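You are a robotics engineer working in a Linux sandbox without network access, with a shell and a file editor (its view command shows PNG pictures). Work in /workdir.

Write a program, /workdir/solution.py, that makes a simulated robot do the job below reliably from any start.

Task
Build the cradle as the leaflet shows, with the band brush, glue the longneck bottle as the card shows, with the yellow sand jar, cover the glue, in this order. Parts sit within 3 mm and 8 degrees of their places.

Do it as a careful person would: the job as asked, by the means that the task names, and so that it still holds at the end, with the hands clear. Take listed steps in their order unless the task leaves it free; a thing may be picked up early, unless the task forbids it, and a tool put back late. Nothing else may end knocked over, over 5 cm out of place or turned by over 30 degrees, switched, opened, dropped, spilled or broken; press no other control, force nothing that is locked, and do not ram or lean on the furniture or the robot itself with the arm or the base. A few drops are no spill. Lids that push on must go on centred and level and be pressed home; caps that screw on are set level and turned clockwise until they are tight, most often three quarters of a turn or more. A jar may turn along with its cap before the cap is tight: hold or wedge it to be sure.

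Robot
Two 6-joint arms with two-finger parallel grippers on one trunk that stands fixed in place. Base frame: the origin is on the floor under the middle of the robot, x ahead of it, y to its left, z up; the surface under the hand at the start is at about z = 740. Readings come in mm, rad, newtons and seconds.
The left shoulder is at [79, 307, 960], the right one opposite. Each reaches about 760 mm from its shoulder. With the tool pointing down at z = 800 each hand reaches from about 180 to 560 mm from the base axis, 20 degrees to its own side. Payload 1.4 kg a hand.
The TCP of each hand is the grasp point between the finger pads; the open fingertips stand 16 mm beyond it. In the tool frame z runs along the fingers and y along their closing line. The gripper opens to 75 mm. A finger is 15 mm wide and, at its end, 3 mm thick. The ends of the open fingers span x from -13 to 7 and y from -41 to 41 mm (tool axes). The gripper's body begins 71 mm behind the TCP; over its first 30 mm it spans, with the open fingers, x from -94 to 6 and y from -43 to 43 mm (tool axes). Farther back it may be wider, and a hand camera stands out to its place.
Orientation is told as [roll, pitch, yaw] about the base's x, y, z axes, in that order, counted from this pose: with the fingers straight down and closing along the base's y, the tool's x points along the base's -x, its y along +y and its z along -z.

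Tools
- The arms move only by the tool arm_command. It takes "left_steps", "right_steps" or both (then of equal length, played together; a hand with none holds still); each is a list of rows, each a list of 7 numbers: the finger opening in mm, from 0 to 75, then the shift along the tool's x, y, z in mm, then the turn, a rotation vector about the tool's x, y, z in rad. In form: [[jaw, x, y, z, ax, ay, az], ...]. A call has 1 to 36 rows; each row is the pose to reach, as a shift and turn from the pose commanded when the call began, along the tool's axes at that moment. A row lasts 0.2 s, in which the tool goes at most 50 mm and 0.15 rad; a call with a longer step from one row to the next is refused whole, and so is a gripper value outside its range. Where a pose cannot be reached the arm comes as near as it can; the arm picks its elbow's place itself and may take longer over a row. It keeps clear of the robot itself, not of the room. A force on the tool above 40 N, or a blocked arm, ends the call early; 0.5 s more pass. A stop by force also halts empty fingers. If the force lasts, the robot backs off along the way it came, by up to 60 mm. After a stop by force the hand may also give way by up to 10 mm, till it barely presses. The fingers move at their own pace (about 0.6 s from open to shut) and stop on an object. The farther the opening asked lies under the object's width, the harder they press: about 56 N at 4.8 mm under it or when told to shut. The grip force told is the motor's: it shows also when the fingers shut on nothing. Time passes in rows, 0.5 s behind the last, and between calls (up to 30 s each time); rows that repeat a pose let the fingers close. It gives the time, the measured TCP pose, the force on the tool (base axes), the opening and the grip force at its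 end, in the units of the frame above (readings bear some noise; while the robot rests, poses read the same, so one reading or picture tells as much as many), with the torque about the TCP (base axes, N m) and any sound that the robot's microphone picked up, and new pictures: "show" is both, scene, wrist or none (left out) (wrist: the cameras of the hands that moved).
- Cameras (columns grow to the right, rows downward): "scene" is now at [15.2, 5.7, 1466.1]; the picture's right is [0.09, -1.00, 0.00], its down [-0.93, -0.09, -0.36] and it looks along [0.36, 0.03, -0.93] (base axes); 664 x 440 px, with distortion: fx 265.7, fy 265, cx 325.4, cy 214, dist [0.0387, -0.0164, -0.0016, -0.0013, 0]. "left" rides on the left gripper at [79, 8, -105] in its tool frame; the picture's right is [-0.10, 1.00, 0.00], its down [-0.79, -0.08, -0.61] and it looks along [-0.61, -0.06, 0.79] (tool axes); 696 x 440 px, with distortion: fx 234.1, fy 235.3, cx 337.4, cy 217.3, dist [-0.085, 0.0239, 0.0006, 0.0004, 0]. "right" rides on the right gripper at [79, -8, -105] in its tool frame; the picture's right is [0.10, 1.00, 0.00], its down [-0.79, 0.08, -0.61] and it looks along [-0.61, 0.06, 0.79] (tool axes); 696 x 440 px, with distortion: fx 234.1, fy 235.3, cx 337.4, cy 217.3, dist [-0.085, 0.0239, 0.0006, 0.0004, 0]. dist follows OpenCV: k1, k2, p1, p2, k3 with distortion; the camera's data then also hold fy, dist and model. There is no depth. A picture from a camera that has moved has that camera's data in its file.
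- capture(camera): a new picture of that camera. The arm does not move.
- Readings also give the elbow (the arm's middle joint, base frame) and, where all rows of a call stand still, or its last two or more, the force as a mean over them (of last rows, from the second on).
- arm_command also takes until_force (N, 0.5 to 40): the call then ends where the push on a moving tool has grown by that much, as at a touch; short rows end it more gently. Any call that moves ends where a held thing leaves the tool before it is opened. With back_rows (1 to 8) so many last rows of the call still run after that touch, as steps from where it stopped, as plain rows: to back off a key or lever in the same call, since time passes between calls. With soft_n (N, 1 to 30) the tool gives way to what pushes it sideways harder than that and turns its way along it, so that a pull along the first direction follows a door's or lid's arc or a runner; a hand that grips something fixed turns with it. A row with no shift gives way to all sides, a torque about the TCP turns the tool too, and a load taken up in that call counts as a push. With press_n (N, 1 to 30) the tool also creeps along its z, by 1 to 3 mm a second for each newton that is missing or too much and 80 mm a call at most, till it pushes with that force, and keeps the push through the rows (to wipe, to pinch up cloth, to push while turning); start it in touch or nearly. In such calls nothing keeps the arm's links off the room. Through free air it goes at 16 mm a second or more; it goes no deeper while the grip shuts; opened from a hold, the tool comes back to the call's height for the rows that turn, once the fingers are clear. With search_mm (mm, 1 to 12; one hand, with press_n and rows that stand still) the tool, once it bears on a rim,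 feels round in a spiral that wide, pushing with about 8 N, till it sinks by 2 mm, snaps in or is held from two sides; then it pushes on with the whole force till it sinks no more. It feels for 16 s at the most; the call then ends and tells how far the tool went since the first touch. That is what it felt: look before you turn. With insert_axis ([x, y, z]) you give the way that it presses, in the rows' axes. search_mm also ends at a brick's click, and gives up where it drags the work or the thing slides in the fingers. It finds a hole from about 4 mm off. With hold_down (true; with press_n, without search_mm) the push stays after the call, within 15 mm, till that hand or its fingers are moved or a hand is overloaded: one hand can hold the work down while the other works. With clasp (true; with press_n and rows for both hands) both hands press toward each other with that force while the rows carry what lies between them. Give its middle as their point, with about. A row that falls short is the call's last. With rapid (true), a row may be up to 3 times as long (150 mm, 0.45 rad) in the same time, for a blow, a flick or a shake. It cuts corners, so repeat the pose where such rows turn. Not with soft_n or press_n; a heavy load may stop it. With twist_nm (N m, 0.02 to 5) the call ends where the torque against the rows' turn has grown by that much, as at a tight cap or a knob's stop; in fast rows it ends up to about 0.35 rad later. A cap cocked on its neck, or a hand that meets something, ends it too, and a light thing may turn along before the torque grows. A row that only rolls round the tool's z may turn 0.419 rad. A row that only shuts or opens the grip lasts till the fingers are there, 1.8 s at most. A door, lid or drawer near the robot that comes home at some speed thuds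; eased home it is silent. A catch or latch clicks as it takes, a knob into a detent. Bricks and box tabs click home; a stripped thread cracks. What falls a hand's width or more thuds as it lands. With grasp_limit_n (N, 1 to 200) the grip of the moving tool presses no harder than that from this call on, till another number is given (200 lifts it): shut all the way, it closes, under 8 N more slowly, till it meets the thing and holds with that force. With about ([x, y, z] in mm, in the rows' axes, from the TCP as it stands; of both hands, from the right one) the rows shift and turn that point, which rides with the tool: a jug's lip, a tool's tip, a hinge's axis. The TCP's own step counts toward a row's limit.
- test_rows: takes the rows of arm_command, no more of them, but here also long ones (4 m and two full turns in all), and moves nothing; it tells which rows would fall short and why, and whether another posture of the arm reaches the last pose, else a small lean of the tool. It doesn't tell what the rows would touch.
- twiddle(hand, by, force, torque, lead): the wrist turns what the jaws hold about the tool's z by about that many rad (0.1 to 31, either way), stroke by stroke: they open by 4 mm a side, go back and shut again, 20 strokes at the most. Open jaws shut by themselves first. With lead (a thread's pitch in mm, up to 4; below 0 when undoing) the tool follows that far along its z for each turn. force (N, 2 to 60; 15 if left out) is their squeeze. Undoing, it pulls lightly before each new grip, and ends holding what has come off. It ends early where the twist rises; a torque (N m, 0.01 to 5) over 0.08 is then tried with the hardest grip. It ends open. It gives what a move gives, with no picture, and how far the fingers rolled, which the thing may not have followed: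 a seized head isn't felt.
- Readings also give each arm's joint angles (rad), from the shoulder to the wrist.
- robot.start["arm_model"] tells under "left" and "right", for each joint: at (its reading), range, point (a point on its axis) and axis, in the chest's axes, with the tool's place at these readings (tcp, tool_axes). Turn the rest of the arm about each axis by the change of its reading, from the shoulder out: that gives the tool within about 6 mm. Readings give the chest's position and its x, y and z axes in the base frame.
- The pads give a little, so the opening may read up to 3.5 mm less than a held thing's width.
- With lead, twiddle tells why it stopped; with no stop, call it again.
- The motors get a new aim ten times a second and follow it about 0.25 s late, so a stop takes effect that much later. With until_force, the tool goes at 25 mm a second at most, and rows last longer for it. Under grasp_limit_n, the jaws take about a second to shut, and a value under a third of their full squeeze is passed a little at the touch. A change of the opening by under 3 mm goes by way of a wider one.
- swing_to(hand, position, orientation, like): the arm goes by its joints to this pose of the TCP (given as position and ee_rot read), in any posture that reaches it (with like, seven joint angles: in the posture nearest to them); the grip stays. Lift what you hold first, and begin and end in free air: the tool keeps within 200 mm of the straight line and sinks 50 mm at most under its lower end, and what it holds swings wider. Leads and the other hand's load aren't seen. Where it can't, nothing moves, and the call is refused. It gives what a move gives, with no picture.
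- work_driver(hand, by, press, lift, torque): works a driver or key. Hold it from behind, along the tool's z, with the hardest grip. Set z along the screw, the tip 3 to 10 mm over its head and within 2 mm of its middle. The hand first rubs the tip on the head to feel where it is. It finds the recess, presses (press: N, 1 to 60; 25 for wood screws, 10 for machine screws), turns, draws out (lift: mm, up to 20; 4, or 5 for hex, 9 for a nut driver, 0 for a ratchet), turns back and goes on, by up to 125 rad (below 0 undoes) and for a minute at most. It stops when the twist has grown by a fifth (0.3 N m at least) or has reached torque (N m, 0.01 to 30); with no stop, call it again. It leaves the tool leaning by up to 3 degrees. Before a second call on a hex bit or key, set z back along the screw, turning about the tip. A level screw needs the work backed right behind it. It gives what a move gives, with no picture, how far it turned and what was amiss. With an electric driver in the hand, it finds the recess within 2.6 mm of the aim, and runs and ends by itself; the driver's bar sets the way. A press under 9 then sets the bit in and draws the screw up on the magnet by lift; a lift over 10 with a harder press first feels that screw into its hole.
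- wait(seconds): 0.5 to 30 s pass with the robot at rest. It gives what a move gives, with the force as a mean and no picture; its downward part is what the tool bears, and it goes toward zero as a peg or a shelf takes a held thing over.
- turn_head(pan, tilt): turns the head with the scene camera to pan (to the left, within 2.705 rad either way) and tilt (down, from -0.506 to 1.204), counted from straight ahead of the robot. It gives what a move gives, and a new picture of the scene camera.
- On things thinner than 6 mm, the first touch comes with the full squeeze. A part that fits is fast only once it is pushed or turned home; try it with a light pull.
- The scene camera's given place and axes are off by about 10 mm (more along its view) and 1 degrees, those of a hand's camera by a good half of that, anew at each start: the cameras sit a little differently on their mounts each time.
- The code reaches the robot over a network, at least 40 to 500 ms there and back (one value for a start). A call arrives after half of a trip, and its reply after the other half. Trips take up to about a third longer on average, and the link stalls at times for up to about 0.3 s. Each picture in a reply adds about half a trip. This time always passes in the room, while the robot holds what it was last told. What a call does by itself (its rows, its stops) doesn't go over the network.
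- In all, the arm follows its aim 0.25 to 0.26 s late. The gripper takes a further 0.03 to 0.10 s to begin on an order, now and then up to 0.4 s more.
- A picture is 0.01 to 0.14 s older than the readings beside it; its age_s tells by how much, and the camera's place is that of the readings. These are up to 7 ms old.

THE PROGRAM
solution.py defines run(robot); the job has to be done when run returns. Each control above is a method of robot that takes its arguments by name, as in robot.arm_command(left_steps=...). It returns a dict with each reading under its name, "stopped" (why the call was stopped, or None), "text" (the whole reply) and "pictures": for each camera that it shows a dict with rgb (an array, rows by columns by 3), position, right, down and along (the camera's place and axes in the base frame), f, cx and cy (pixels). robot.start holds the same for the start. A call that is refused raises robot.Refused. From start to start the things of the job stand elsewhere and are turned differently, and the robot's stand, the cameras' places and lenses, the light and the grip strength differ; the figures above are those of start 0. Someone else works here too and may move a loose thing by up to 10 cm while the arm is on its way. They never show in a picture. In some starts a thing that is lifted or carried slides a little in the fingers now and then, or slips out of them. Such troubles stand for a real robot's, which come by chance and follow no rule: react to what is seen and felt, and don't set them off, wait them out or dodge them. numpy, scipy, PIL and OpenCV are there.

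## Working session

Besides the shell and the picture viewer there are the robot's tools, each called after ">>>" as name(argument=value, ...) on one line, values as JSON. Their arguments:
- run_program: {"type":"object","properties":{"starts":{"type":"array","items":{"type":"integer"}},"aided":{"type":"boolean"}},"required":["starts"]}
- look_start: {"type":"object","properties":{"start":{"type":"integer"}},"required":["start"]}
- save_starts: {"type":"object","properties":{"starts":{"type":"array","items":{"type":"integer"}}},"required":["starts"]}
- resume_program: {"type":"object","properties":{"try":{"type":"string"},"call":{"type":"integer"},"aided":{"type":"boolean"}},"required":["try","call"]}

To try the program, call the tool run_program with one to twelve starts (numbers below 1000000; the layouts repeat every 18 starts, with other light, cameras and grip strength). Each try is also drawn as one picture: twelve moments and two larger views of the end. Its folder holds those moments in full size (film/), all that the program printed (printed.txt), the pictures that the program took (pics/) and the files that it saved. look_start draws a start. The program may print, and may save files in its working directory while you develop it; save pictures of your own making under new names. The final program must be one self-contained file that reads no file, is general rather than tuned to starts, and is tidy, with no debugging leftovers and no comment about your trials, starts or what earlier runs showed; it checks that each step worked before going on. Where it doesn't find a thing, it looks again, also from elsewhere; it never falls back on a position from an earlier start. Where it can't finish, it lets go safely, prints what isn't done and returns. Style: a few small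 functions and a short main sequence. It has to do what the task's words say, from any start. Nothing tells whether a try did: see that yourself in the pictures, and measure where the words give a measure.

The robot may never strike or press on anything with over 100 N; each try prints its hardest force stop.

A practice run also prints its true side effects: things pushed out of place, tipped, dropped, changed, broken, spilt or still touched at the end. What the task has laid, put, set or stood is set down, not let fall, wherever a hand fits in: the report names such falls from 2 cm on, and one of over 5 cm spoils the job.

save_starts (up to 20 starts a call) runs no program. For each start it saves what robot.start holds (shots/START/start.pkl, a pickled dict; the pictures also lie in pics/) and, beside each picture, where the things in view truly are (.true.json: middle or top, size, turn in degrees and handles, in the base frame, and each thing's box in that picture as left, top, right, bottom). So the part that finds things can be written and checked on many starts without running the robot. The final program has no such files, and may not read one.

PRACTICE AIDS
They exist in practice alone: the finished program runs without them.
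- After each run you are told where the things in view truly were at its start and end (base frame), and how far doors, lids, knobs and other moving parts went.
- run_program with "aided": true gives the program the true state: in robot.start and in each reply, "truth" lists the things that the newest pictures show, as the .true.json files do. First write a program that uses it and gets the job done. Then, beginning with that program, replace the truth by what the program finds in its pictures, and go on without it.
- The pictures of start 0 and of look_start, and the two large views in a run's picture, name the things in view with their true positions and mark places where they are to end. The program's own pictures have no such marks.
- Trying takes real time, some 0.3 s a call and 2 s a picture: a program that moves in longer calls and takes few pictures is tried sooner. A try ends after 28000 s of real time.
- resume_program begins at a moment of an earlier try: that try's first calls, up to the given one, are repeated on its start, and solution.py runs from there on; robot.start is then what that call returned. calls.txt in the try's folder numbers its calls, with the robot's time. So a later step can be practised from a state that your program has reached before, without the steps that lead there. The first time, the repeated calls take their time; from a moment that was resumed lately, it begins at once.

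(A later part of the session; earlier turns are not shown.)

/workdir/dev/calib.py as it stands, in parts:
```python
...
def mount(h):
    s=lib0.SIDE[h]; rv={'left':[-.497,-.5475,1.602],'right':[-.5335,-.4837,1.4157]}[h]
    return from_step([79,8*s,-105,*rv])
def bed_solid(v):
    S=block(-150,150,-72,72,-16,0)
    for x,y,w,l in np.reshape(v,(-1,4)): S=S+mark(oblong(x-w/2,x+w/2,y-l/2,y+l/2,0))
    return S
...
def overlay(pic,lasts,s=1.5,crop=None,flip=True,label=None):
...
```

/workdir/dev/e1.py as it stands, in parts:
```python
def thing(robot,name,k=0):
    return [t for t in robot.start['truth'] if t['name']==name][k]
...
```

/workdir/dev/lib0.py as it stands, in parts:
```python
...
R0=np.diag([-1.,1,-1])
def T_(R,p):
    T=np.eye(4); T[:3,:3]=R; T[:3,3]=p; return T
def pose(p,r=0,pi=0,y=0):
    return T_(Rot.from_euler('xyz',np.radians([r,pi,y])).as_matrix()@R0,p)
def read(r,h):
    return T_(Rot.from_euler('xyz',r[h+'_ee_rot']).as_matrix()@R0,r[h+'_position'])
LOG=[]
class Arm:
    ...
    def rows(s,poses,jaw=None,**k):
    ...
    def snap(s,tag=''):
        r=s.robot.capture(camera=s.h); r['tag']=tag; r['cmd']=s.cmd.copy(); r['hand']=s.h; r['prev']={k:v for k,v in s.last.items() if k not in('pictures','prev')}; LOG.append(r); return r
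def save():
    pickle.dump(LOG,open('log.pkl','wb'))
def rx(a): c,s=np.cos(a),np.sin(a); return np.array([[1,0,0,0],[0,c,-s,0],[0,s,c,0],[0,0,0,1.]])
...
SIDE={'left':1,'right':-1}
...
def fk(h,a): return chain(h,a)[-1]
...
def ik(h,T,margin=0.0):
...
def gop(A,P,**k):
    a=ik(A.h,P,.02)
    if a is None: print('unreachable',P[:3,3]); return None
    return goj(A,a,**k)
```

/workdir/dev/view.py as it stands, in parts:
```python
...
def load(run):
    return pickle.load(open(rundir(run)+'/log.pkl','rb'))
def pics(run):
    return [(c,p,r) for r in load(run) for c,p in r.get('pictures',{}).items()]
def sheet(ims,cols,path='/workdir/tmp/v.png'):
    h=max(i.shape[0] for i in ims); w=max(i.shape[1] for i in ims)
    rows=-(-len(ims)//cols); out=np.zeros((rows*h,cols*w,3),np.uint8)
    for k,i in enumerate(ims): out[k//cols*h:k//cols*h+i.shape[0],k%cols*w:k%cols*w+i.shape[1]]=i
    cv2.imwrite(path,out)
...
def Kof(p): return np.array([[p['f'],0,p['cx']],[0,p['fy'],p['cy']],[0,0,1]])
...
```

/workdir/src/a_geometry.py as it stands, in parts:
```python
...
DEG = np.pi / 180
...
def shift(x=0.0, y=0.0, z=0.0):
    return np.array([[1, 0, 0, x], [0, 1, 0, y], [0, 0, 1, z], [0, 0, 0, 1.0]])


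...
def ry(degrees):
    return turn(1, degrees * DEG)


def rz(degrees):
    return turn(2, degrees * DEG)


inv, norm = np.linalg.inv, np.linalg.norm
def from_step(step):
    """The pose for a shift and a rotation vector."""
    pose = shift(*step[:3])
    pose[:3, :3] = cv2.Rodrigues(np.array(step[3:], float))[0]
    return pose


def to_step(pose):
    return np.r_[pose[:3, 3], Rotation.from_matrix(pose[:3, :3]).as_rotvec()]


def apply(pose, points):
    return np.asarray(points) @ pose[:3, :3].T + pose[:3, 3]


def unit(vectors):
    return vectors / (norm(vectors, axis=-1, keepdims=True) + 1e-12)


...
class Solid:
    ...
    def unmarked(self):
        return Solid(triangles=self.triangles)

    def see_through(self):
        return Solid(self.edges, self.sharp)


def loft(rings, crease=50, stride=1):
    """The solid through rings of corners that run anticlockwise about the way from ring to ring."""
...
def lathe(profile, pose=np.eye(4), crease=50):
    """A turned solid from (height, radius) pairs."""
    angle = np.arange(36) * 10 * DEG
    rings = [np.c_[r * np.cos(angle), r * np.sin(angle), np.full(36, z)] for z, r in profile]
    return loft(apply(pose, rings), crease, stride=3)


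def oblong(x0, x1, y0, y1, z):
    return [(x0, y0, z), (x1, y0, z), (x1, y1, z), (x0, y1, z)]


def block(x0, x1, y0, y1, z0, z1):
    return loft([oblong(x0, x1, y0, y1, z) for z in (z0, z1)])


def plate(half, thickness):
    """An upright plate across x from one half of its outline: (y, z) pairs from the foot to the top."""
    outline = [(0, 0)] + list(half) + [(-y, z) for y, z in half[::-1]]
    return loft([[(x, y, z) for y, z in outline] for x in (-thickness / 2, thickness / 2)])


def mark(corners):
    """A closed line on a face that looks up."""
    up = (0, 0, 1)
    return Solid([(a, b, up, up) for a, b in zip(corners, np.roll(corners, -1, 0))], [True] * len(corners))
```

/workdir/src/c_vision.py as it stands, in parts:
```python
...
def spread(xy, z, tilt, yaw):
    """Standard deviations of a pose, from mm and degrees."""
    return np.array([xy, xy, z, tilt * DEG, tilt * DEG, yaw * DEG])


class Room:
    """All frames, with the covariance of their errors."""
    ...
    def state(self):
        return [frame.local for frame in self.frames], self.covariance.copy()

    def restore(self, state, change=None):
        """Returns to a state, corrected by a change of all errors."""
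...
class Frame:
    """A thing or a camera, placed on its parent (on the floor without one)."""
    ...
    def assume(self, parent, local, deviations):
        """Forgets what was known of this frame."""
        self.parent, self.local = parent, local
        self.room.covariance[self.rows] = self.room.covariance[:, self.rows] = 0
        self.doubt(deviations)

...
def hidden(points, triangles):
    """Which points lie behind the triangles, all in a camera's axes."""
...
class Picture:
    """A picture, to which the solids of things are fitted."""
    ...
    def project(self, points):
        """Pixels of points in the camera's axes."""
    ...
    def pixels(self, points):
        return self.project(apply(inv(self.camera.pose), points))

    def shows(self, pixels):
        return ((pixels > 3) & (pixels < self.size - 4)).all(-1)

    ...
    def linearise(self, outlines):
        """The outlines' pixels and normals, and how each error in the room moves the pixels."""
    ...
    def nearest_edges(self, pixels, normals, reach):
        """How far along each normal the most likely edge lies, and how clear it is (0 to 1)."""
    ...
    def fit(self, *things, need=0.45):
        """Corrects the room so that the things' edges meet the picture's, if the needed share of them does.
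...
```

View /workdir/tmp/v.png

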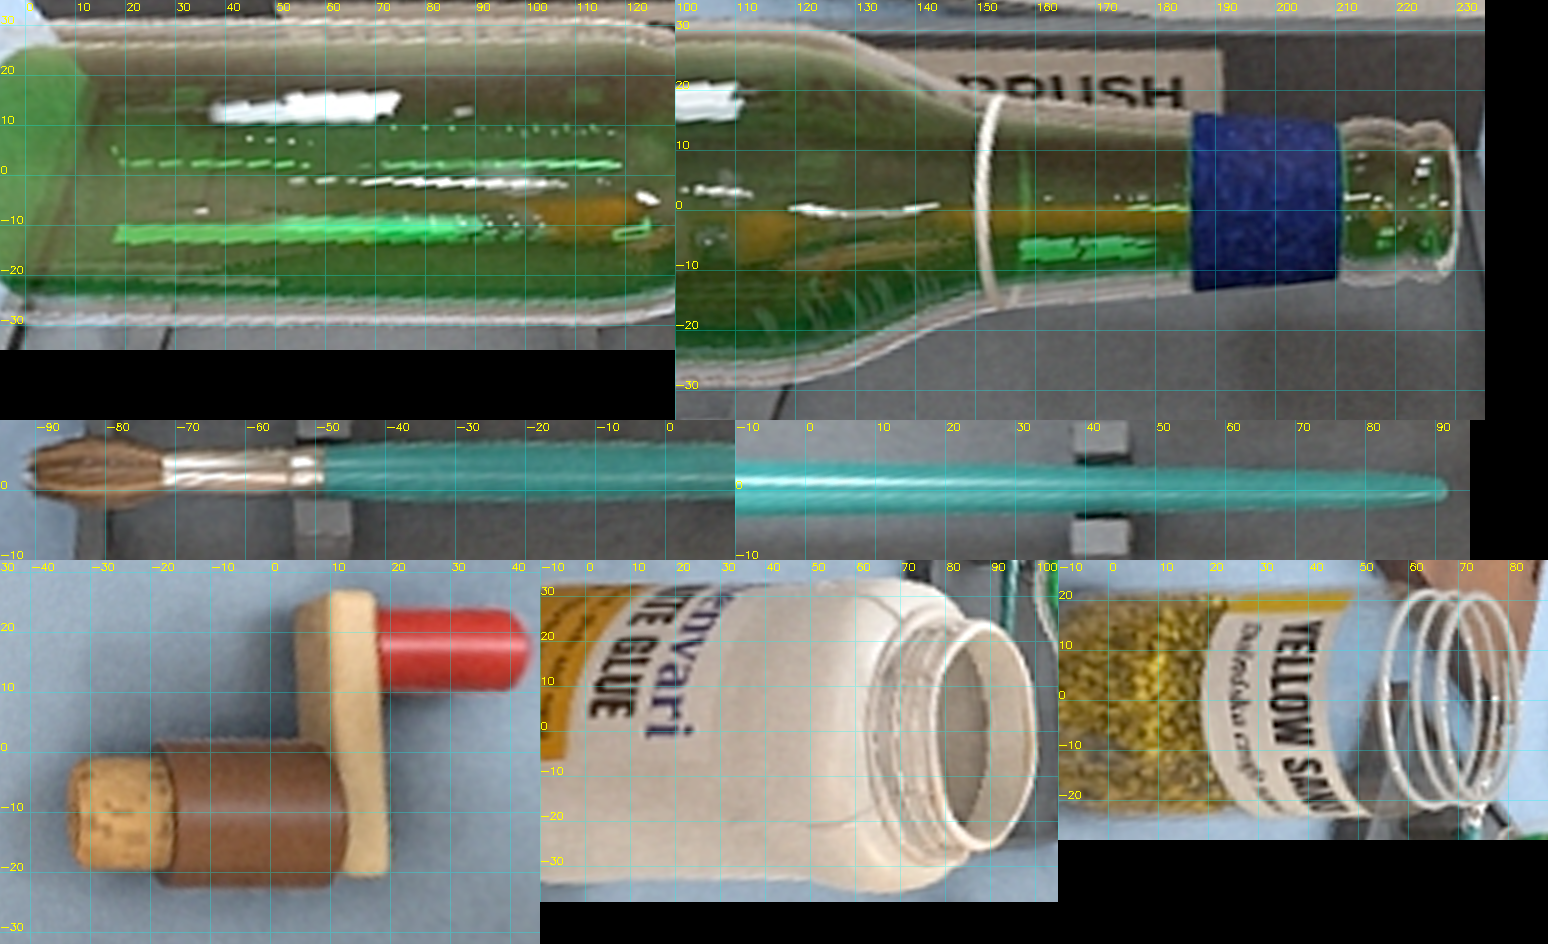

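```bash
cd /workdir; cat >> dev/calib.py <<'E'
def outline_ix(self, thing, triangles, count=250):
        seen = inv(self.camera.pose) @ thing.pose
        edges = thing.solid.edges
        facing = (edges[:, 2:] * unit(inv(seen)[:3, 3] - edges[:, :2].mean(1))[:, None]).sum(2)
        ix=np.flatnonzero((facing.max(1) > 0) & ((facing.min(1) <= 0) | thing.solid.sharp & (facing.min(1) > 0.15))); edges=edges[ix]
        lengths = norm(np.diff(self.project(apply(seen, edges[:, :2])), axis=1)[:, 0], axis=1) + 1e-9
        marks = np.arange(0.5, lengths.sum(), max(2.0, lengths.sum() / count))
        which = np.searchsorted(lengths.cumsum(), marks); t=((lengths.cumsum()[which] - marks) / lengths[which])[:, None]
        along = edges[which, 1] - edges[which, 0]
        points = edges[which, 1] - along * t
        keep = self.shows(self.project(apply(seen, points)))
        keep[keep] = ~hidden(apply(seen, points[keep]), triangles)
        return points[keep], unit(along[keep]), ix[which[keep]], t[keep]
def batch(views,make,v0,sig,reaches=(3,3,2,2,1.5,1,1,1),far=330):
    """views: list of (pic, things) each with own room whose covariance is the prior about its present state; make(v)->{name:solid}"""
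    v=np.array(v0,float); sig=np.ones(len(v))*sig
    st=[[getattr(pic,'prior',None) or pic.room.state(),None] for pic,_ in views]
    for s,(pic,_) in zip(st,views):
        s[1]=np.concatenate([to_step(inv(a)@f.local) for a,f in zip(s[0][0],pic.room.frames)])
    for reach in reaches:
        S=make(v); D={k:[] for k in S}
        for j in range(len(v)):
            S2=make(v+.01*np.eye(len(v))[j])
            for k in S: D[k].append((S2[k].edges[:,:2]-S[k].edges[:,:2])*100)
        D={k:np.array(d) for k,d in D.items()}
        H=np.diag(1/sig**2); b=H@(np.array(v0)-v); back=[]; res=[]
        for s,(pic,things) in zip(st,views):
            room=pic.room; room.restore(*s)
            for f in room.frames:
                if f.name in S: f.solid=S[f.name]
            view=inv(pic.camera.pose); tri=np.concatenate([apply(view@f.pose,f.solid.triangles) for f in room.frames])
            A=[];B=[];G=[];W=[]; pic.lasts=[]
            for th in things:
                if norm(th.place-pic.camera.place)>far: continue
                pts,dirs,ix,t=outline_ix(pic,th,tri)
                if len(pts)<10: continue
                px,n,mv=pic.linearise([(th,pts,dirs)]); g,c=pic.nearest_edges(px,n,reach)
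                sl=np.einsum('nji,ni->nj',(pic.pixels(apply(th.pose,pts[:,None]+.01*np.eye(3)))-px[:,None])*100,n)
                B.append(np.einsum('knj,nj->nk',D[th.name][:,ix,1]*(1-t)+D[th.name][:,ix,0]*t,sl)); A.append(np.einsum('ni,nij->nj',n,mv)); G.append(g); W.append(c/(1+(g/(.6*reach))**2)**2)
                pic.lasts.append((px,g,c,0))
            if not A: back.append(None); continue
            A,B,G,W=map(np.concatenate,(A,B,G,W)); res.append(G[W>.2]); G=G+A@s[1]; Pr=s[0][1]
            Q=Pr@inv(np.eye(len(Pr))+(A.T*W)@A@Pr); AB=(A.T*W)@B; AG=(A.T*W)@G
            H=H+(B.T*W)@B-AB.T@Q@AB; b=b+(B.T*W)@G-AB.T@Q@AG; back.append((Q,AB,AG))
        dv=np.linalg.solve(H,b); v=v+dv
        for s,k in zip(st,back):
            if k: s[1]=k[0]@(k[2]-k[1]@dv)
        res=np.concatenate(res)
    print('n',len(res),'rms',res.std())
    for s,(pic,_) in zip(st,views): pic.room.restore(*s); pic.change=s[1]
    return v,np.sqrt(np.diag(inv(H)))
E
cat > tmp/c4.py <<'E'
exec(open('dev/calib.py').read())
p=pics('6:1')[17][1]
def ray(u,v):
    uv=[695,439]-((np.array([u,v])+.5)/2.3-.5+[180,0])
    return np.r_[cv2.undistortPoints(uv[None,None],Kof(p),p['dist'])[0,0],1]
M=mount('left')
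for n,a,b,s in (('base out',(38,310),(213,303),1),('knee',(97,402),(244,378),1),('k2',(240,528),(350,522),1),('tipo',(283,580),(385,572),1),('tipi',(293,583),(395,575),1),('in knee',(200,385),(355,372),1),('plate',(422,312),(598,305),1),
  ('base out',(792,310),(643,315),-1),('knee',(775,342),(634,350),-1),('k2',(618,495),(512,505),-1),('tip',(570,559),(470,570),-1),('tipback',(555,522),(458,528),-1),('in base',(688,310),(528,316),-1),('in knee',(668,352),(520,358),-1)):
    r1,r2=M[:3,:3]@ray(*a),M[:3,:3]@ray(*b)
    t=np.linalg.lstsq(np.c_[r1,-r2],[0,27.5*s,0],rcond=None)[0]
    print(n,M[:3,3]+r1*t[0])
E
python3 tmp/c4.py
```

```text
base out [ -0.35  58.63 -60.47]
knee [ -0.32  57.55 -41.57]
k2 [-3.03 42.44  3.12]
tipo [ 2.61 34.62 20.12]
tipi [ 3.49 31.99 20.61]
in knee [  0.93  37.51 -44.49]
plate [  7.05  -1.   -59.89]
base out [  4.57 -65.66 -56.17]
knee [  4.1  -66.53 -49.3 ]
k2 [ -0.68 -52.77  -1.29]
tip [  5.61 -42.83  17.  ]
tipback [ -5.82 -41.35  15.45]
in base [  4.56 -45.96 -56.73]
in knee [  3.51 -46.33 -47.58]
```

```bash
cd /workdir; cat >> dev/calib.py <<'E'
def fingers(v,jaw):
    S=block(-94,8,-60,60,-200,-58).unmarked()
    for s in (1,-1):
        rings=[[(xb,s*jaw/2,zb),(xf,s*jaw/2,z),(xo,s*(jaw/2+t),z),(xb,s*(jaw/2+min(t,3)),zb)][::s] for z,zb,xb,xf,xo,t in np.reshape(v,(-1,6))]
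        S=S+loft(rings,179)
    return S
E
cat > tmp/c5.py <<'E'
exec(open('dev/calib.py').read())
v=np.array([-60,-60,-70,2,2,24, -46,-46,-58,1,1,24, 0,0,-20,1,0,9, 17,15,-9,2,2,2.5],float)
data=[]
for s in range(18):
    d=pickle.load(open(f'shots/{s}/start.pkl','rb'))
    for h in ('left','right'): data.append((s,h,d['pictures'][h],75))
for run in ('6:1','6:19','6:37'):
    P=pics(run)
    for i in (17,18,19,20,34,35,36,37):
        h,p,r=P[i]; data.append((run,h,p,round(r['prev'][h+'_gripper_width'])))
jaws=sorted({d[3] for d in data}); print(jaws)
for it in range(3):
    views=[]
    for s,h,p,jaw in data:
        room=Room(); tool=Frame(room,jaw,fingers(v,jaw),None,np.eye(4))
        cam=Frame(room,'cam'); cam.assume(tool,mount(h),spread(4,4,.5,.5)); pic=Picture(cam,p); pic.prior=room.state()
        pic.share=pic.fit(tool,need=0); pic.maps={}; views.append((pic,[tool]))
    v,sd=batch(views,lambda v:{j:fingers(v,j) for j in jaws},v,[.1,.1,2,1,2,2, 2,.1,2,1,2,2, 2,.1,2,1,2,2, 1,1,1,1,1,1])
    print(v.reshape(-1,6))
for (pic,_),d in zip(views,data):
    if isinstance(d[0],str) or d[0]<5: print(d[0],d[1],d[3],round(pic.share,2),pic.change[6:9],pic.change[9:]/DEG)
C=np.array([p.change[6:] for p,_ in views[:36]])*[1,1,1,57,57,57]; print(C[::2].mean(0),C[1::2].mean(0),C.std(0))
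sheet([overlay(views[i][0],views[i][0].lasts,1.5,(170,100,540,280)) for i in (0,1,3,37,38,42)],3)
E
python3 tmp/c5.py
```

```text
[0, 20, 45, 75]
n 6320 rms 0.2120838949004884
[[-60.   -60.   -70.     2.     3.25  23.78]
 [-47.8  -46.01 -51.33   1.01   3.96  22.62]
 [-10.01   0.01 -22.03   0.65   3.76   7.06]
 [ 17.19  16.73  -8.32   2.23   4.     2.01]]
n 6429 rms 0.21667436012896885
[[-60.   -60.   -70.     1.99   7.66  21.72]
 [-48.07 -46.01 -49.88   0.71   5.08  22.15]
 [-11.11   0.02 -20.97   0.31   4.95   6.85]
 [ 16.8   16.36  -7.37   2.54   5.2    1.64]]
n 6435 rms 0.2150782279029722
[[-60.   -60.   -70.     1.98   8.93  21.41]
 [-48.23 -46.01 -49.13   0.42   5.86  21.92]
 [-11.48   0.02 -20.31   0.12   5.66   6.76]
 [ 16.66  16.22  -6.75   2.91   5.95   1.49]]
0 left 75 0.89 [ 1.21 -3.12 -4.21] [-0.08 -0.13 -0.1 ]
0 right 75 0.88 [-3.87  3.66 -6.32] [-0.24  0.04 -0.06]
1 left 75 0.89 [ 4.26  1.96 -5.21] [0.12 0.37 0.57]
1 right 75 0.85 [ 3.35 -0.68  2.23] [-0.22  0.08 -0.6 ]
2 left 75 0.86 [-3.84  0.31 -2.74] [-0.39 -0.25  0.18]
2 right 75 0.86 [ 1.84  0.7  -1.84] [-0.    0.02 -0.51]
3 left 75 0.89 [-3.78 -2.35  5.63] [ 0.23 -0.05  0.27]
3 right 75 0.83 [ 0.67 -2.8  12.12] [-0.56  0.25 -0.16]
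4 left 75 0.86 [ 2.25  0.49 -0.92] [-0.37 -0.04 -0.08]
4 right 75 0.82 [-5.37 -0.64  4.08] [ 0.18 -0.23 -0.64]
6:1 left 75 0.88 [ 4.34  1.97 -5.36] [0.12 0.34 0.6 ]
6:1 left 0 0.66 [3.28 0.69 1.82] [0.15 0.48 0.27]
6:1 left 20 0.79 [2.95 1.55 0.58] [0.21 0.72 0.34]
6:1 left 45 0.84 [ 3.7   1.74 -3.22] [0.16 0.46 0.47]
6:1 right 75 0.92 [ 3.31 -0.85  2.36] [-0.22  0.09 -0.63]
6:1 right 0 0.66 [ 3.83 -0.89  6.17] [ 0.24 -0.13 -0.25]
6:1 right 20 0.77 [ 3.78 -0.47  5.68] [-0.07 -0.14 -0.39]
6:1 right 45 0.82 [ 3.42 -0.52  3.42] [-0.1   0.06 -0.47]
6:19 left 75 0.9 [-2.56  1.03 12.93] [-0.26 -0.16 -0.07]
6:19 left 0 0.64 [-2.95  1.16  6.59] [-0.07 -0.14 -0.03]
6:19 left 20 0.75 [-2.94  1.36 15.89] [-0.04  0.01 -0.15]
6:19 left 45 0.84 [-2.81  1.15 14.04] [-0.15 -0.05 -0.11]
6:19 right 75 0.91 [-1.53 -4.65 -4.14] [-0.17  0.43  0.1 ]
6:19 right 0 0.71 [-0.96 -4.65  2.49] [0.36 0.2  0.28]
6:19 right 20 0.79 [-1.35 -4.43  1.77] [0.09 0.41 0.2 ]
6:19 right 45 0.81 [-1.5  -4.57 -2.25] [-0.04  0.45  0.15]
6:37 left 75 0.9 [-1.17  0.37 -6.37] [-0.2  -0.03  0.03]
6:37 left 0 0.74 [-1.23 -0.19  0.56] [ 0.21 -0.14 -0.01]
6:37 left 20 0.79 [-1.44  0.14 -0.31] [-0.01  0.03 -0.03]
6:37 left 45 0.9 [-1.61  0.52 -4.75] [-0.02  0.12 -0.  ]
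6:37 right 75 0.9 [-0.59  0.01 -5.29] [ 0.01 -0.06 -0.68]
6:37 right 0 0.68 [ 0.12 -0.58  1.47] [ 0.31 -0.25 -0.23]
6:37 right 20 0.84 [0.09 0.06 0.1 ] [ 0.19 -0.28 -0.4 ]
6:37 right 45 0.9 [-0.26  0.23 -3.76] [ 0.15 -0.14 -0.53]
[ 0.69  0.74  0.12 -0.05 -0.05  0.06] [ 0.28  1.31 -0.91 -0.05  0.13 -0.06] [3.29 2.87 6.7  0.25 0.19 0.27]
```

View /workdir/tmp/v.png

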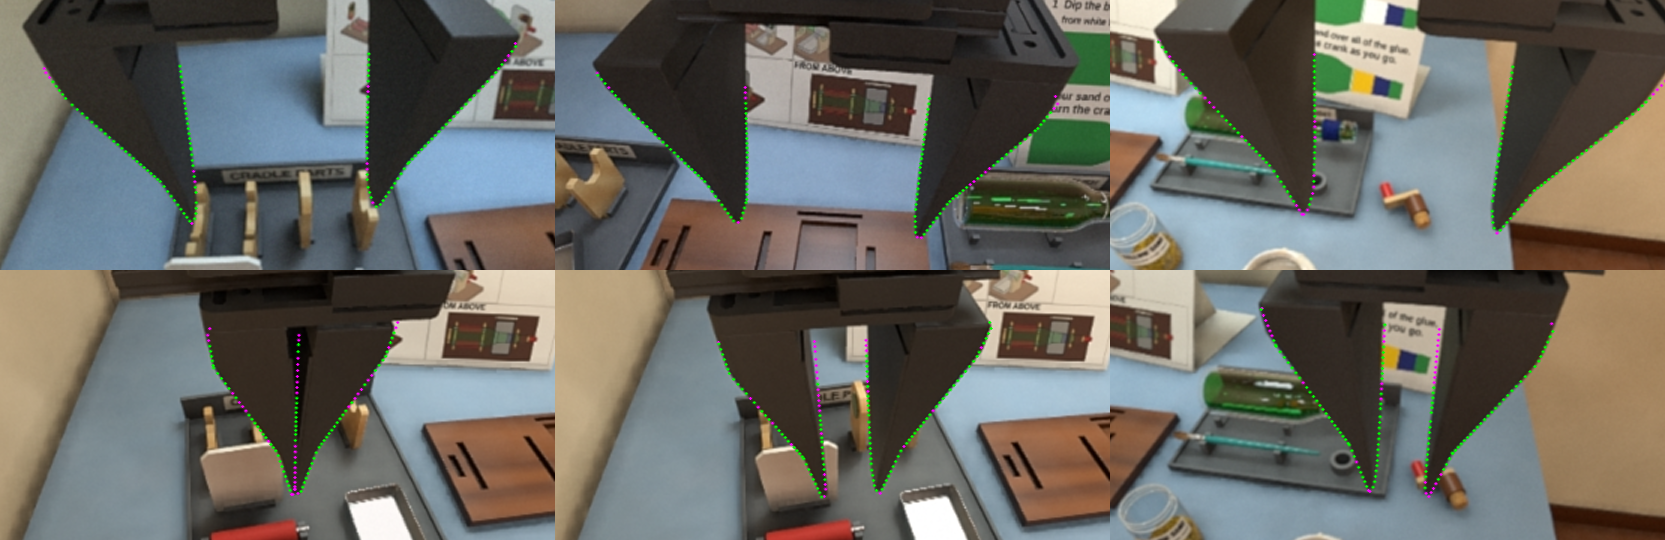

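```bash
cd /workdir; python3 - <<'E'
s=open('dev/calib.py').read()
s=s.replace("""[(xb,s*jaw/2,zb),(xf,s*jaw/2,z),(xo,s*(jaw/2+t),z),(xb,s*(jaw/2+min(t,3)),zb)][::s] for z,zb,xb,xf,xo,t in np.reshape(v,(-1,6))""","""[(xb,s*(jaw/2+i),z),(xf,s*(jaw/2+i),z),(xf,s*(jaw/2+t),z),(xb,s*(jaw/2+i+1.5),z)][::s] for z,xb,xf,i,t in np.reshape(v,(-1,5))""")
open('dev/calib.py','w').write(s)
s=open('tmp/c5.py').read()
s=s.replace("[-60,-60,-70,2,2,24, -46,-46,-58,1,1,24, 0,0,-20,1,0,9, 17,15,-9,2,2,2.5]","[-60,-66,4,2,23, -48,-56,4,1.5,23, -10,-24,4,.5,8, 8,-11,4,0,4, 17,-6,4,0,1.5]").replace("[.1,.1,2,1,2,2, 2,.1,2,1,2,2, 2,.1,2,1,2,2, 1,1,1,1,1,1]","[.1,4,2,2,2, 2,4,2,2,2, 2,4,2,2,2, 2,4,2,2,2, 1,2,1,1,1]").replace("(-1,6)","(-1,5)").replace("spread(4,4,.5,.5)","spread(3,7,.4,.4)").replace("or d[0]<5","").replace("print(v.reshape(-1,5))","").replace("range(3):","range(4):")+"print(v.reshape(-1,5))\n"
open('tmp/c5.py','w').write(s)
E
python3 tmp/c5.py
cat > tmp/c6.py <<'E'
exec(open('dev/calib.py').read())
FV=[-60,-66,4,2,23, -48,-56,4,1.5,23, -10,-24,4,.5,8, 8,-11,4,0,4, 17,-6,4,0,1.5]
def rounded(w,l,r,z):
    return [((w-r)*sx+r*np.cos(a*DEG),(l-r)*sy+r*np.sin(a*DEG),z) for k,(sx,sy) in enumerate(((1,1),(-1,1),(-1,-1),(1,-1))) for a in 90*k+np.array([0,30,60,90])]
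SH={
'bed':(lambda v:bed_solid([v[0],0,v[1],v[2],v[3],0,v[4],v[5],v[6],0,v[4],v[5],v[7],0,v[8],v[9],v[10],v[11],v[12],v[13],v[14],0,v[15],v[16]]),[-136.8,9.5,32.4,-118,9.5,70.4,-26,40.7,63.2,105,40.7,62.5,75,6,88,9.5,48.4]),
'cheek':(lambda v:plate([(v[0],0),(v[0],v[1]),(v[2],v[1]),(v[2],v[3]),(v[4],v[5]),(v[6],v[5]),(v[7],v[8]),(v[7],v[9]),(v[10],v[9]),(v[10],v[11]),(v[12],v[13]),(v[14],v[15])],v[16]),[35,11,45,39,42,42,29.5,27,38,27,21,33,19,36,11,29,9]),
'fork':(lambda v:plate([(v[0],0),(v[0],11),(v[1],11),(v[1],v[2]),(v[3],v[4]),(v[5],v[4]),(v[6],v[7]),(v[8],v[9])],v[10]),[24,30,66,27,69,18.5,15,56,6,48,9]),
'stop':(lambda v:plate([(v[0],0),(v[0],11),(v[1],11),(v[1],v[2]),(v[3],v[4])],v[5])+lathe([(-6,v[6]),(6,v[6])],shift(z=v[7])@ry(90)),[16,24,74,14,86,9,15,63]),
'guard':(lambda v:plate([(v[0],0),(v[0],v[1]),(v[2],v[3])],v[4]),[37,88,30,96,5]),
'roller':(lambda v:lathe([(-v[0],v[1]),(-v[2],v[3]),(v[2],v[3]),(v[0],v[1])],ry(90))+lathe([(-v[4],v[5]),(v[4],v[5])],ry(90)),[41,10,40,11,54,2.5]),
'pan':(lambda v:loft([rounded(v[0],v[1],v[2],0),rounded(v[3],v[4],v[2],v[5])]),[31,52,6,31,52,22]),
'tray':(lambda v:block(-v[0],v[0],-v[1],v[1],0,v[2]).see_through()+block(-v[0],v[0],v[3],v[1],6,42)+mark(oblong(-v[4],v[4],-v[5],v[5],v[2])),[130,150,12,146,126,146]),
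'tray2':(lambda v:block(-v[0],v[0],-v[1],v[1],0,v[2]).see_through()+block(-v[0],v[0],v[3],v[1],6,42)+mark(oblong(-v[4],v[4],-v[5],v[5],v[2])),[130,80,12,76,126,76]),
'bottle':(lambda v:lathe([(0,v[0]),(4,v[1]),(v[2],v[1]),(128,v[3]),(142,v[4]),(152,v[5]),(162,v[6]),(184,v[7])],ry(90),80)+lathe([(v[8],v[9]),(v[10],v[11])],ry(90))+lathe([(v[10],v[12]),(v[13],v[12])],ry(90)),[27,30,118,27,20.3,16.8,15.4,14.3,184,14.6,208,13.5,13,228]),
'brush':(lambda v:lathe([(-91.5,1),(-87,v[0]),(-81,v[1]),(-72,v[2]),(-50,v[3]),(-35,v[4]),(20,v[5]),(70,v[6]),(v[7],v[8])],ry(90),60),[3.7,5,3,3.2,4.3,3.7,2.8,91.5,1.6]),
'crank':(lambda v:lathe([(0,v[0]),(2,v[1]),(v[2],v[3])],ry(90))+lathe([(v[2],v[4]),(v[5],v[4])],ry(90))+block(v[5],v[6],v[7],v[8],-v[9],v[9])+lathe([(v[6],v[10]),(v[11]-1.5,v[10]),(v[11],v[10]-1.5)],shift(y=v[12])@ry(90)),[7.5,9,16,9.3,12,42,50,-10,36,8,6.5,74,28]),
'glue':(lambda v:lathe([(0,v[0]),(5,v[1]),(v[2],v[1]),(v[3],v[4]),(v[5],v[6])],crease=80)+lathe([(v[5],v[6]),(v[7],v[6])]),[30,33,68,76,30,80,24,93]),
'sand':(lambda v:lathe([(0,v[0]),(3,v[1]),(v[2],v[1]),(68,v[3]),(v[4],v[3])],crease=70),[21,23,62,21.5,78]),
}
def make(v):
    out={};i=0
    for k,(f,v0) in SH.items(): out[k]=f(v[i:i+len(v0)]); i+=len(v0)
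    return out
v0=np.concatenate([v for f,v in SH.values()]).astype(float); S=make(v0); views=[]
for run in ('6:1','6:19','6:37'):
  P=pics(run)
  for i in [*range(3,17),*range(21,35)]:
    h,p,r=P[i]
    room=Room(); tool=Frame(room,'tool',fingers(FV,75)); tool.assume(None,lib0.read(r['prev'],h)@from_step([0,0,0,0,-.03,.02] if h=='left' else [0,3,0,0,-.055,-.035]),spread(4,4,1.5,1))
    cam=Frame(room,'cam'); cam.assume(tool,mount(h),spread(3,7,.4,.4)); pic=Picture(cam,p); pic.fit(tool)
    F=[]
    def add(n,par,T,sp): f=Frame(room,n,S[n]); f.assume(par,T,sp); F.append(f); return f
    add('bed',None,shift(445,55,756)@rz(-90),spread(.3,0,0,.2))
    if h=='left':
        tray=add('tray',None,shift(433,373.6,740)@rz(-85.3),spread(.5,0,0,.3))
        for n,T in (('cheek',shift(-95,75,6)),('cheek',shift(-40,75,6)),('stop',shift(15,75,6)),('fork',shift(75,75,6)),('guard',shift(-62,-2,6)@rz(90)),('roller',shift(-62,-105,22)),('roller',shift(-62,-50,22))): add(n,tray,T,spread(.3,.1,.3,.3))
        add('pan',None,shift(367,300,746)@rz(-85),spread(.5,0,0,.5))
    else:
        tray=add('tray2',None,shift(515,-255,740)@rz(-90),spread(.5,0,0,.3))
        add('bottle',tray,shift(-116,28,39),spread(.5,.3,.3,.3)); add('brush',tray,shift(-42.4,-45,25.3),spread(.5,.3,.7,.3))
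        add('crank',None,shift(460,-443,751)@rz(24)@shift(-37,-12,0),spread(1,1,4,2))
        add('glue',None,shift(308,-347,740),spread(.5,0,0,0)); add('sand',None,shift(345,-189,740),spread(.5,0,0,0))
    pic.prior=room.state(); pic.fit(*[f for f in F if norm(f.place-cam.place)<400],need=0); pic.maps={}; views.append((pic,F)); pic.tag=(run,i,h,r['prev'])
v,sd=batch(views,make,v0,1.0)
i=0
for k,(f,a) in SH.items(): print(k,v[i:i+len(a)]); i+=len(a)
pickle.dump([(p.tag,p.camera.pose) for p,_ in views],open('tmp/camposes.pkl','wb'))
sheet([overlay(views[i][0],views[i][0].lasts,1.5,(170,210,540,440)) for i in (0,3,7,9,16,19,21,25,27)],3)
E
python3 tmp/c6.py
```

```text
[0, 20, 45, 75]
n 6836 rms 0.20250777850333226
n 6882 rms 0.19914558587196377
n 6867 rms 0.20050540648762075
n 6882 rms 0.19747722554211236
6:1 left 75 0.9 [ 3.82  1.64 -5.2 ] [0.16 0.47 0.41]
6:1 left 0 0.68 [ 3.42 -0.12  4.47] [-0.02  0.35  0.24]
6:1 left 20 0.81 [3.04 0.39 4.07] [0.12 0.61 0.23]
6:1 left 45 0.86 [ 3.15  1.27 -2.89] [0.14 0.65 0.31]
6:1 right 75 0.92 [ 3.44 -1.15  2.46] [-0.19  0.08 -0.55]
6:1 right 0 0.79 [ 3.47 -1.66 10.11] [ 0.09 -0.   -0.28]
6:1 right 20 0.84 [ 3.31 -1.66 11.35] [ 0.01  0.06 -0.55]
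6:1 right 45 0.84 [ 3.23 -1.21  4.43] [-0.15  0.17 -0.51]
6:19 left 75 0.91 [-2.79  0.8  13.06] [-0.17 -0.09 -0.15]
6:19 left 0 0.8 [-2.76 -0.12 20.3 ] [ 0.09 -0.11 -0.16]
6:19 left 20 0.84 [-3.06  0.01 21.29] [ 0.01  0.09 -0.19]
6:19 left 45 0.84 [-2.89  0.5  15.31] [-0.13 -0.05 -0.16]
6:19 right 75 0.92 [-1.12 -4.9  -4.05] [-0.11  0.33  0.23]
6:19 right 0 0.77 [-1.22 -5.45  5.85] [0.15 0.36 0.24]
6:19 right 20 0.81 [-1.42 -5.13  4.4 ] [0.08 0.49 0.14]
6:19 right 45 0.86 [-1.17 -4.97 -1.66] [-0.01  0.35  0.19]
6:37 left 75 0.89 [-1.32  0.12 -6.18] [-0.13 -0.01 -0.06]
6:37 left 0 0.78 [-1.42 -0.96  3.94] [ 0.09 -0.03  0.  ]
6:37 left 20 0.9 [-1.6  -0.72  2.39] [-0.05  0.09 -0.11]
6:37 left 45 0.89 [-1.71 -0.02 -3.93] [-0.02  0.13 -0.07]
6:37 right 75 0.89 [-0.31 -0.37 -5.18] [ 0.01 -0.11 -0.56]
6:37 right 0 0.74 [-0.13 -1.37  3.99] [ 0.13 -0.12 -0.25]
6:37 right 20 0.88 [-0.36 -1.04  3.46] [ 0.09 -0.04 -0.5 ]
6:37 right 45 0.89 [-0.16 -0.29 -2.8 ] [ 0.17 -0.15 -0.46]
[ 0.38  0.44  0.24  0.    0.02 -0.05] [ 0.48  0.97 -0.8  -0.02  0.09  0.04] [3.16 2.83 6.69 0.23 0.19 0.27]
[[-60.03 -66.03  10.25   1.28  20.42]
 [-47.45 -58.74   6.04   1.97  21.76]
 [-11.14 -27.76   5.99   0.11   6.66]
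 [  1.03 -16.46   6.76  -0.7    3.89]
 [ 14.58  -4.43   6.27  -0.67   1.82]]
n 36136 rms 0.2691996368357
bed [-136.63    9.62   32.5  -117.61    9.61   70.57  -24.59   42.14   63.22  105.49   42.02   62.08   74.74    5.33   89.13    9.62   48.5 ]
cheek [34.45 10.82 44.88 39.07 41.76 41.69 29.91 27.54 37.47 26.57 20.41 32.27 18.81 35.62 10.01 28.75  8.64]
fork [23.72 29.81 65.44 27.18 68.97 17.67 13.79 55.89  6.32 48.41  8.53]
stop [15.53 23.73 73.78 13.94 85.72  8.71 14.88 63.7 ]
guard [37.1  88.28 29.18 95.85  4.67]
roller [41.   10.07 39.99 11.02 54.42  2.55]
pan [31.68 50.96  4.81 30.66 51.59 21.34]
tray [129.84 149.48  10.79 144.13 125.61 145.22]
tray2 [129.88  79.73  10.39  74.5  125.47  75.39]
bottle [ 27.48  30.23 117.74  27.81  20.66  18.15  16.97  15.35 184.71  15.14 208.02  13.    13.07 226.52]
brush [ 4.48  5.31  2.4   3.21  4.27  3.61  2.62 90.87  1.77]
crank [ 6.71  8.86 14.2   9.06 11.76 40.7  48.25 -8.91 35.97  7.1   6.76 73.7  27.19]
glue [30.02 32.33 67.94 76.13 30.1  80.69 23.7  93.65]
sand [21.61 22.82 62.12 21.53 77.32]
```

View /workdir/tmp/v.png

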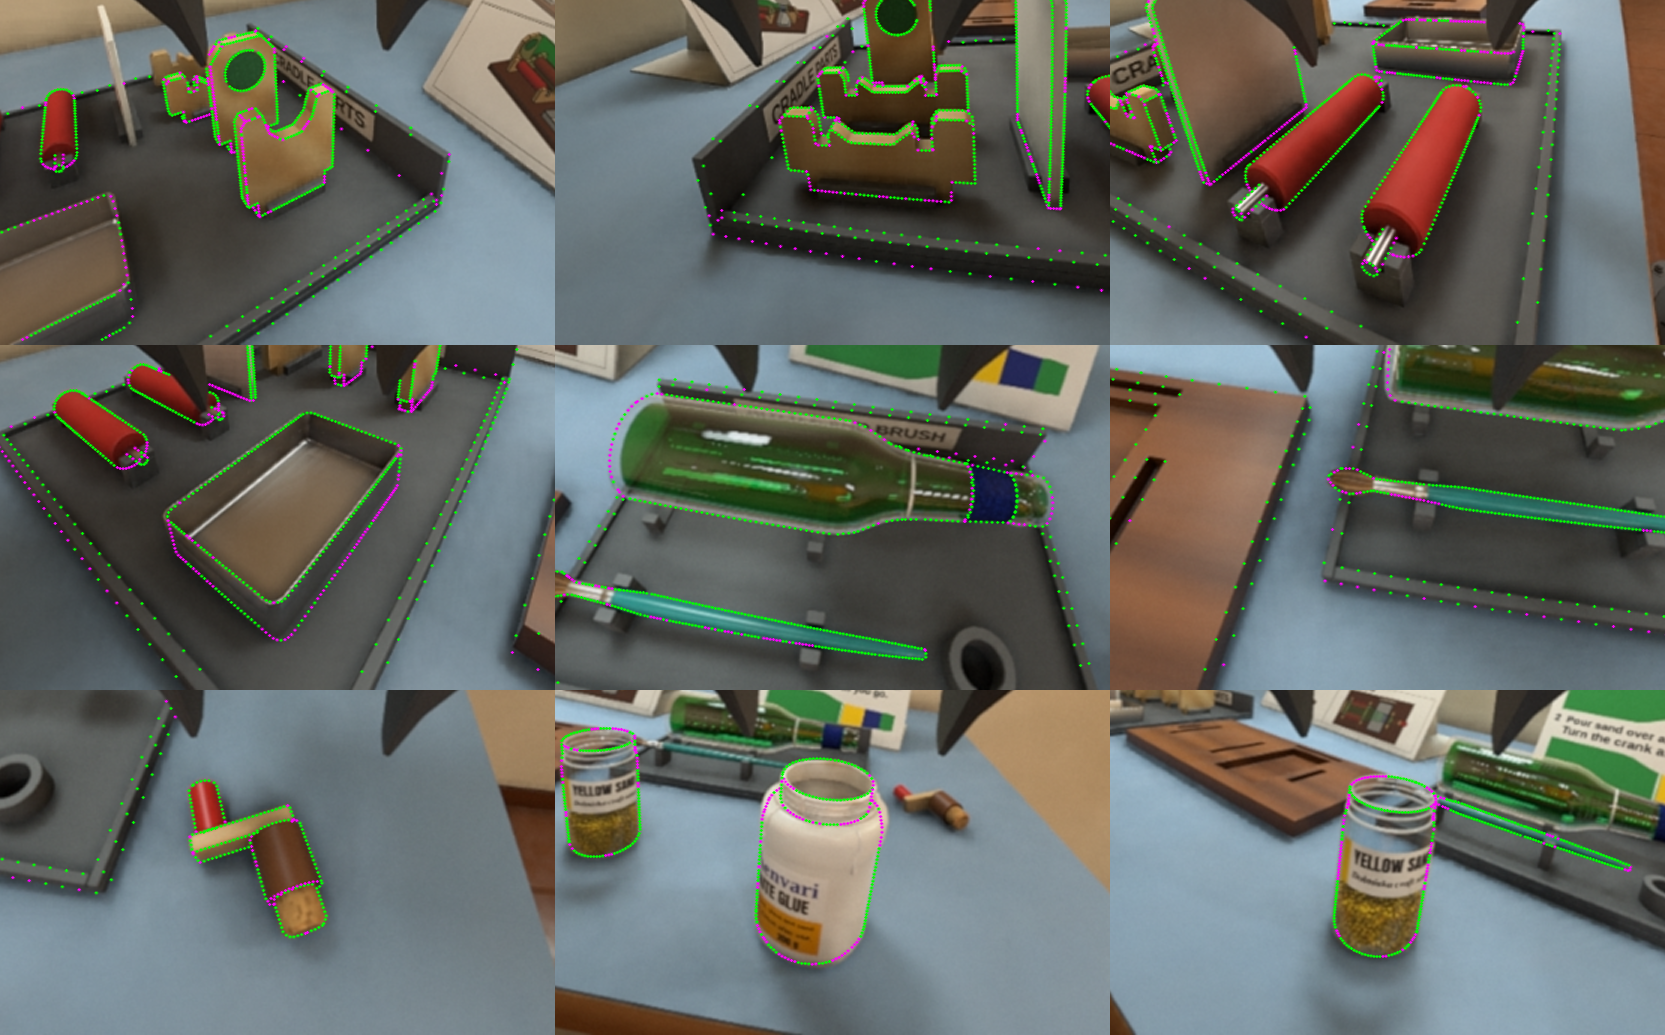

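```bash
cd /workdir; cat > dev/e1.py <<'E'
def run(robot):
    L=Arm(robot,'left'); R=Arm(robot,'right')
    LOG.append(robot.start)
    b=np.array([t for t in robot.start['truth'] if t['name']=='cradle bed'][0]['centre'])
    rng=np.random.default_rng(int(robot.start['left_position'][0]*10))
    gop(L,pose([250,480,970])); gop(R,pose([250,-480,970]))
    r=robot.turn_head(pan=0,tilt=1.1); LOG.append(r)
    for A in (L,R):
        n=0
        while n<32:
            Rm=(rz(rng.uniform(-3,3))@ry(rng.uniform(-.9,.3))@rx(rng.normal()*.35))[:3,:3]@R0
            d=Rm@np.array([-.2,0,.98]); p=b+rng.normal(size=3)*[15,30,0]-d*rng.uniform(200,280)-Rm@[79,0,-105]
            P=T_(Rm,p)
            if p[2]<860 or ik(A.h,P,.05) is None or np.abs(ik(A.h,P)-ik(A.h,A.cmd)).max()>2.2: continue
            a0,a1=ik(A.h,A.cmd),ik(A.h,P)
            if min(fk(A.h,a0+(a1-a0)*t)[2,3] for t in np.linspace(0,1,9))<850: continue
            gop(A,P,jaw=float(rng.choice([75,75,75,60,40,25,9,0]))); A.rows([P]*2); A.snap(); n+=1
        gop(A,pose([300,200*SIDE[A.h],970])); gop(A,pose([250,480*SIDE[A.h],970]))
    save()
E
cat dev/lib0.py dev/e1.py > solution.py
```

```text
(no output)
```

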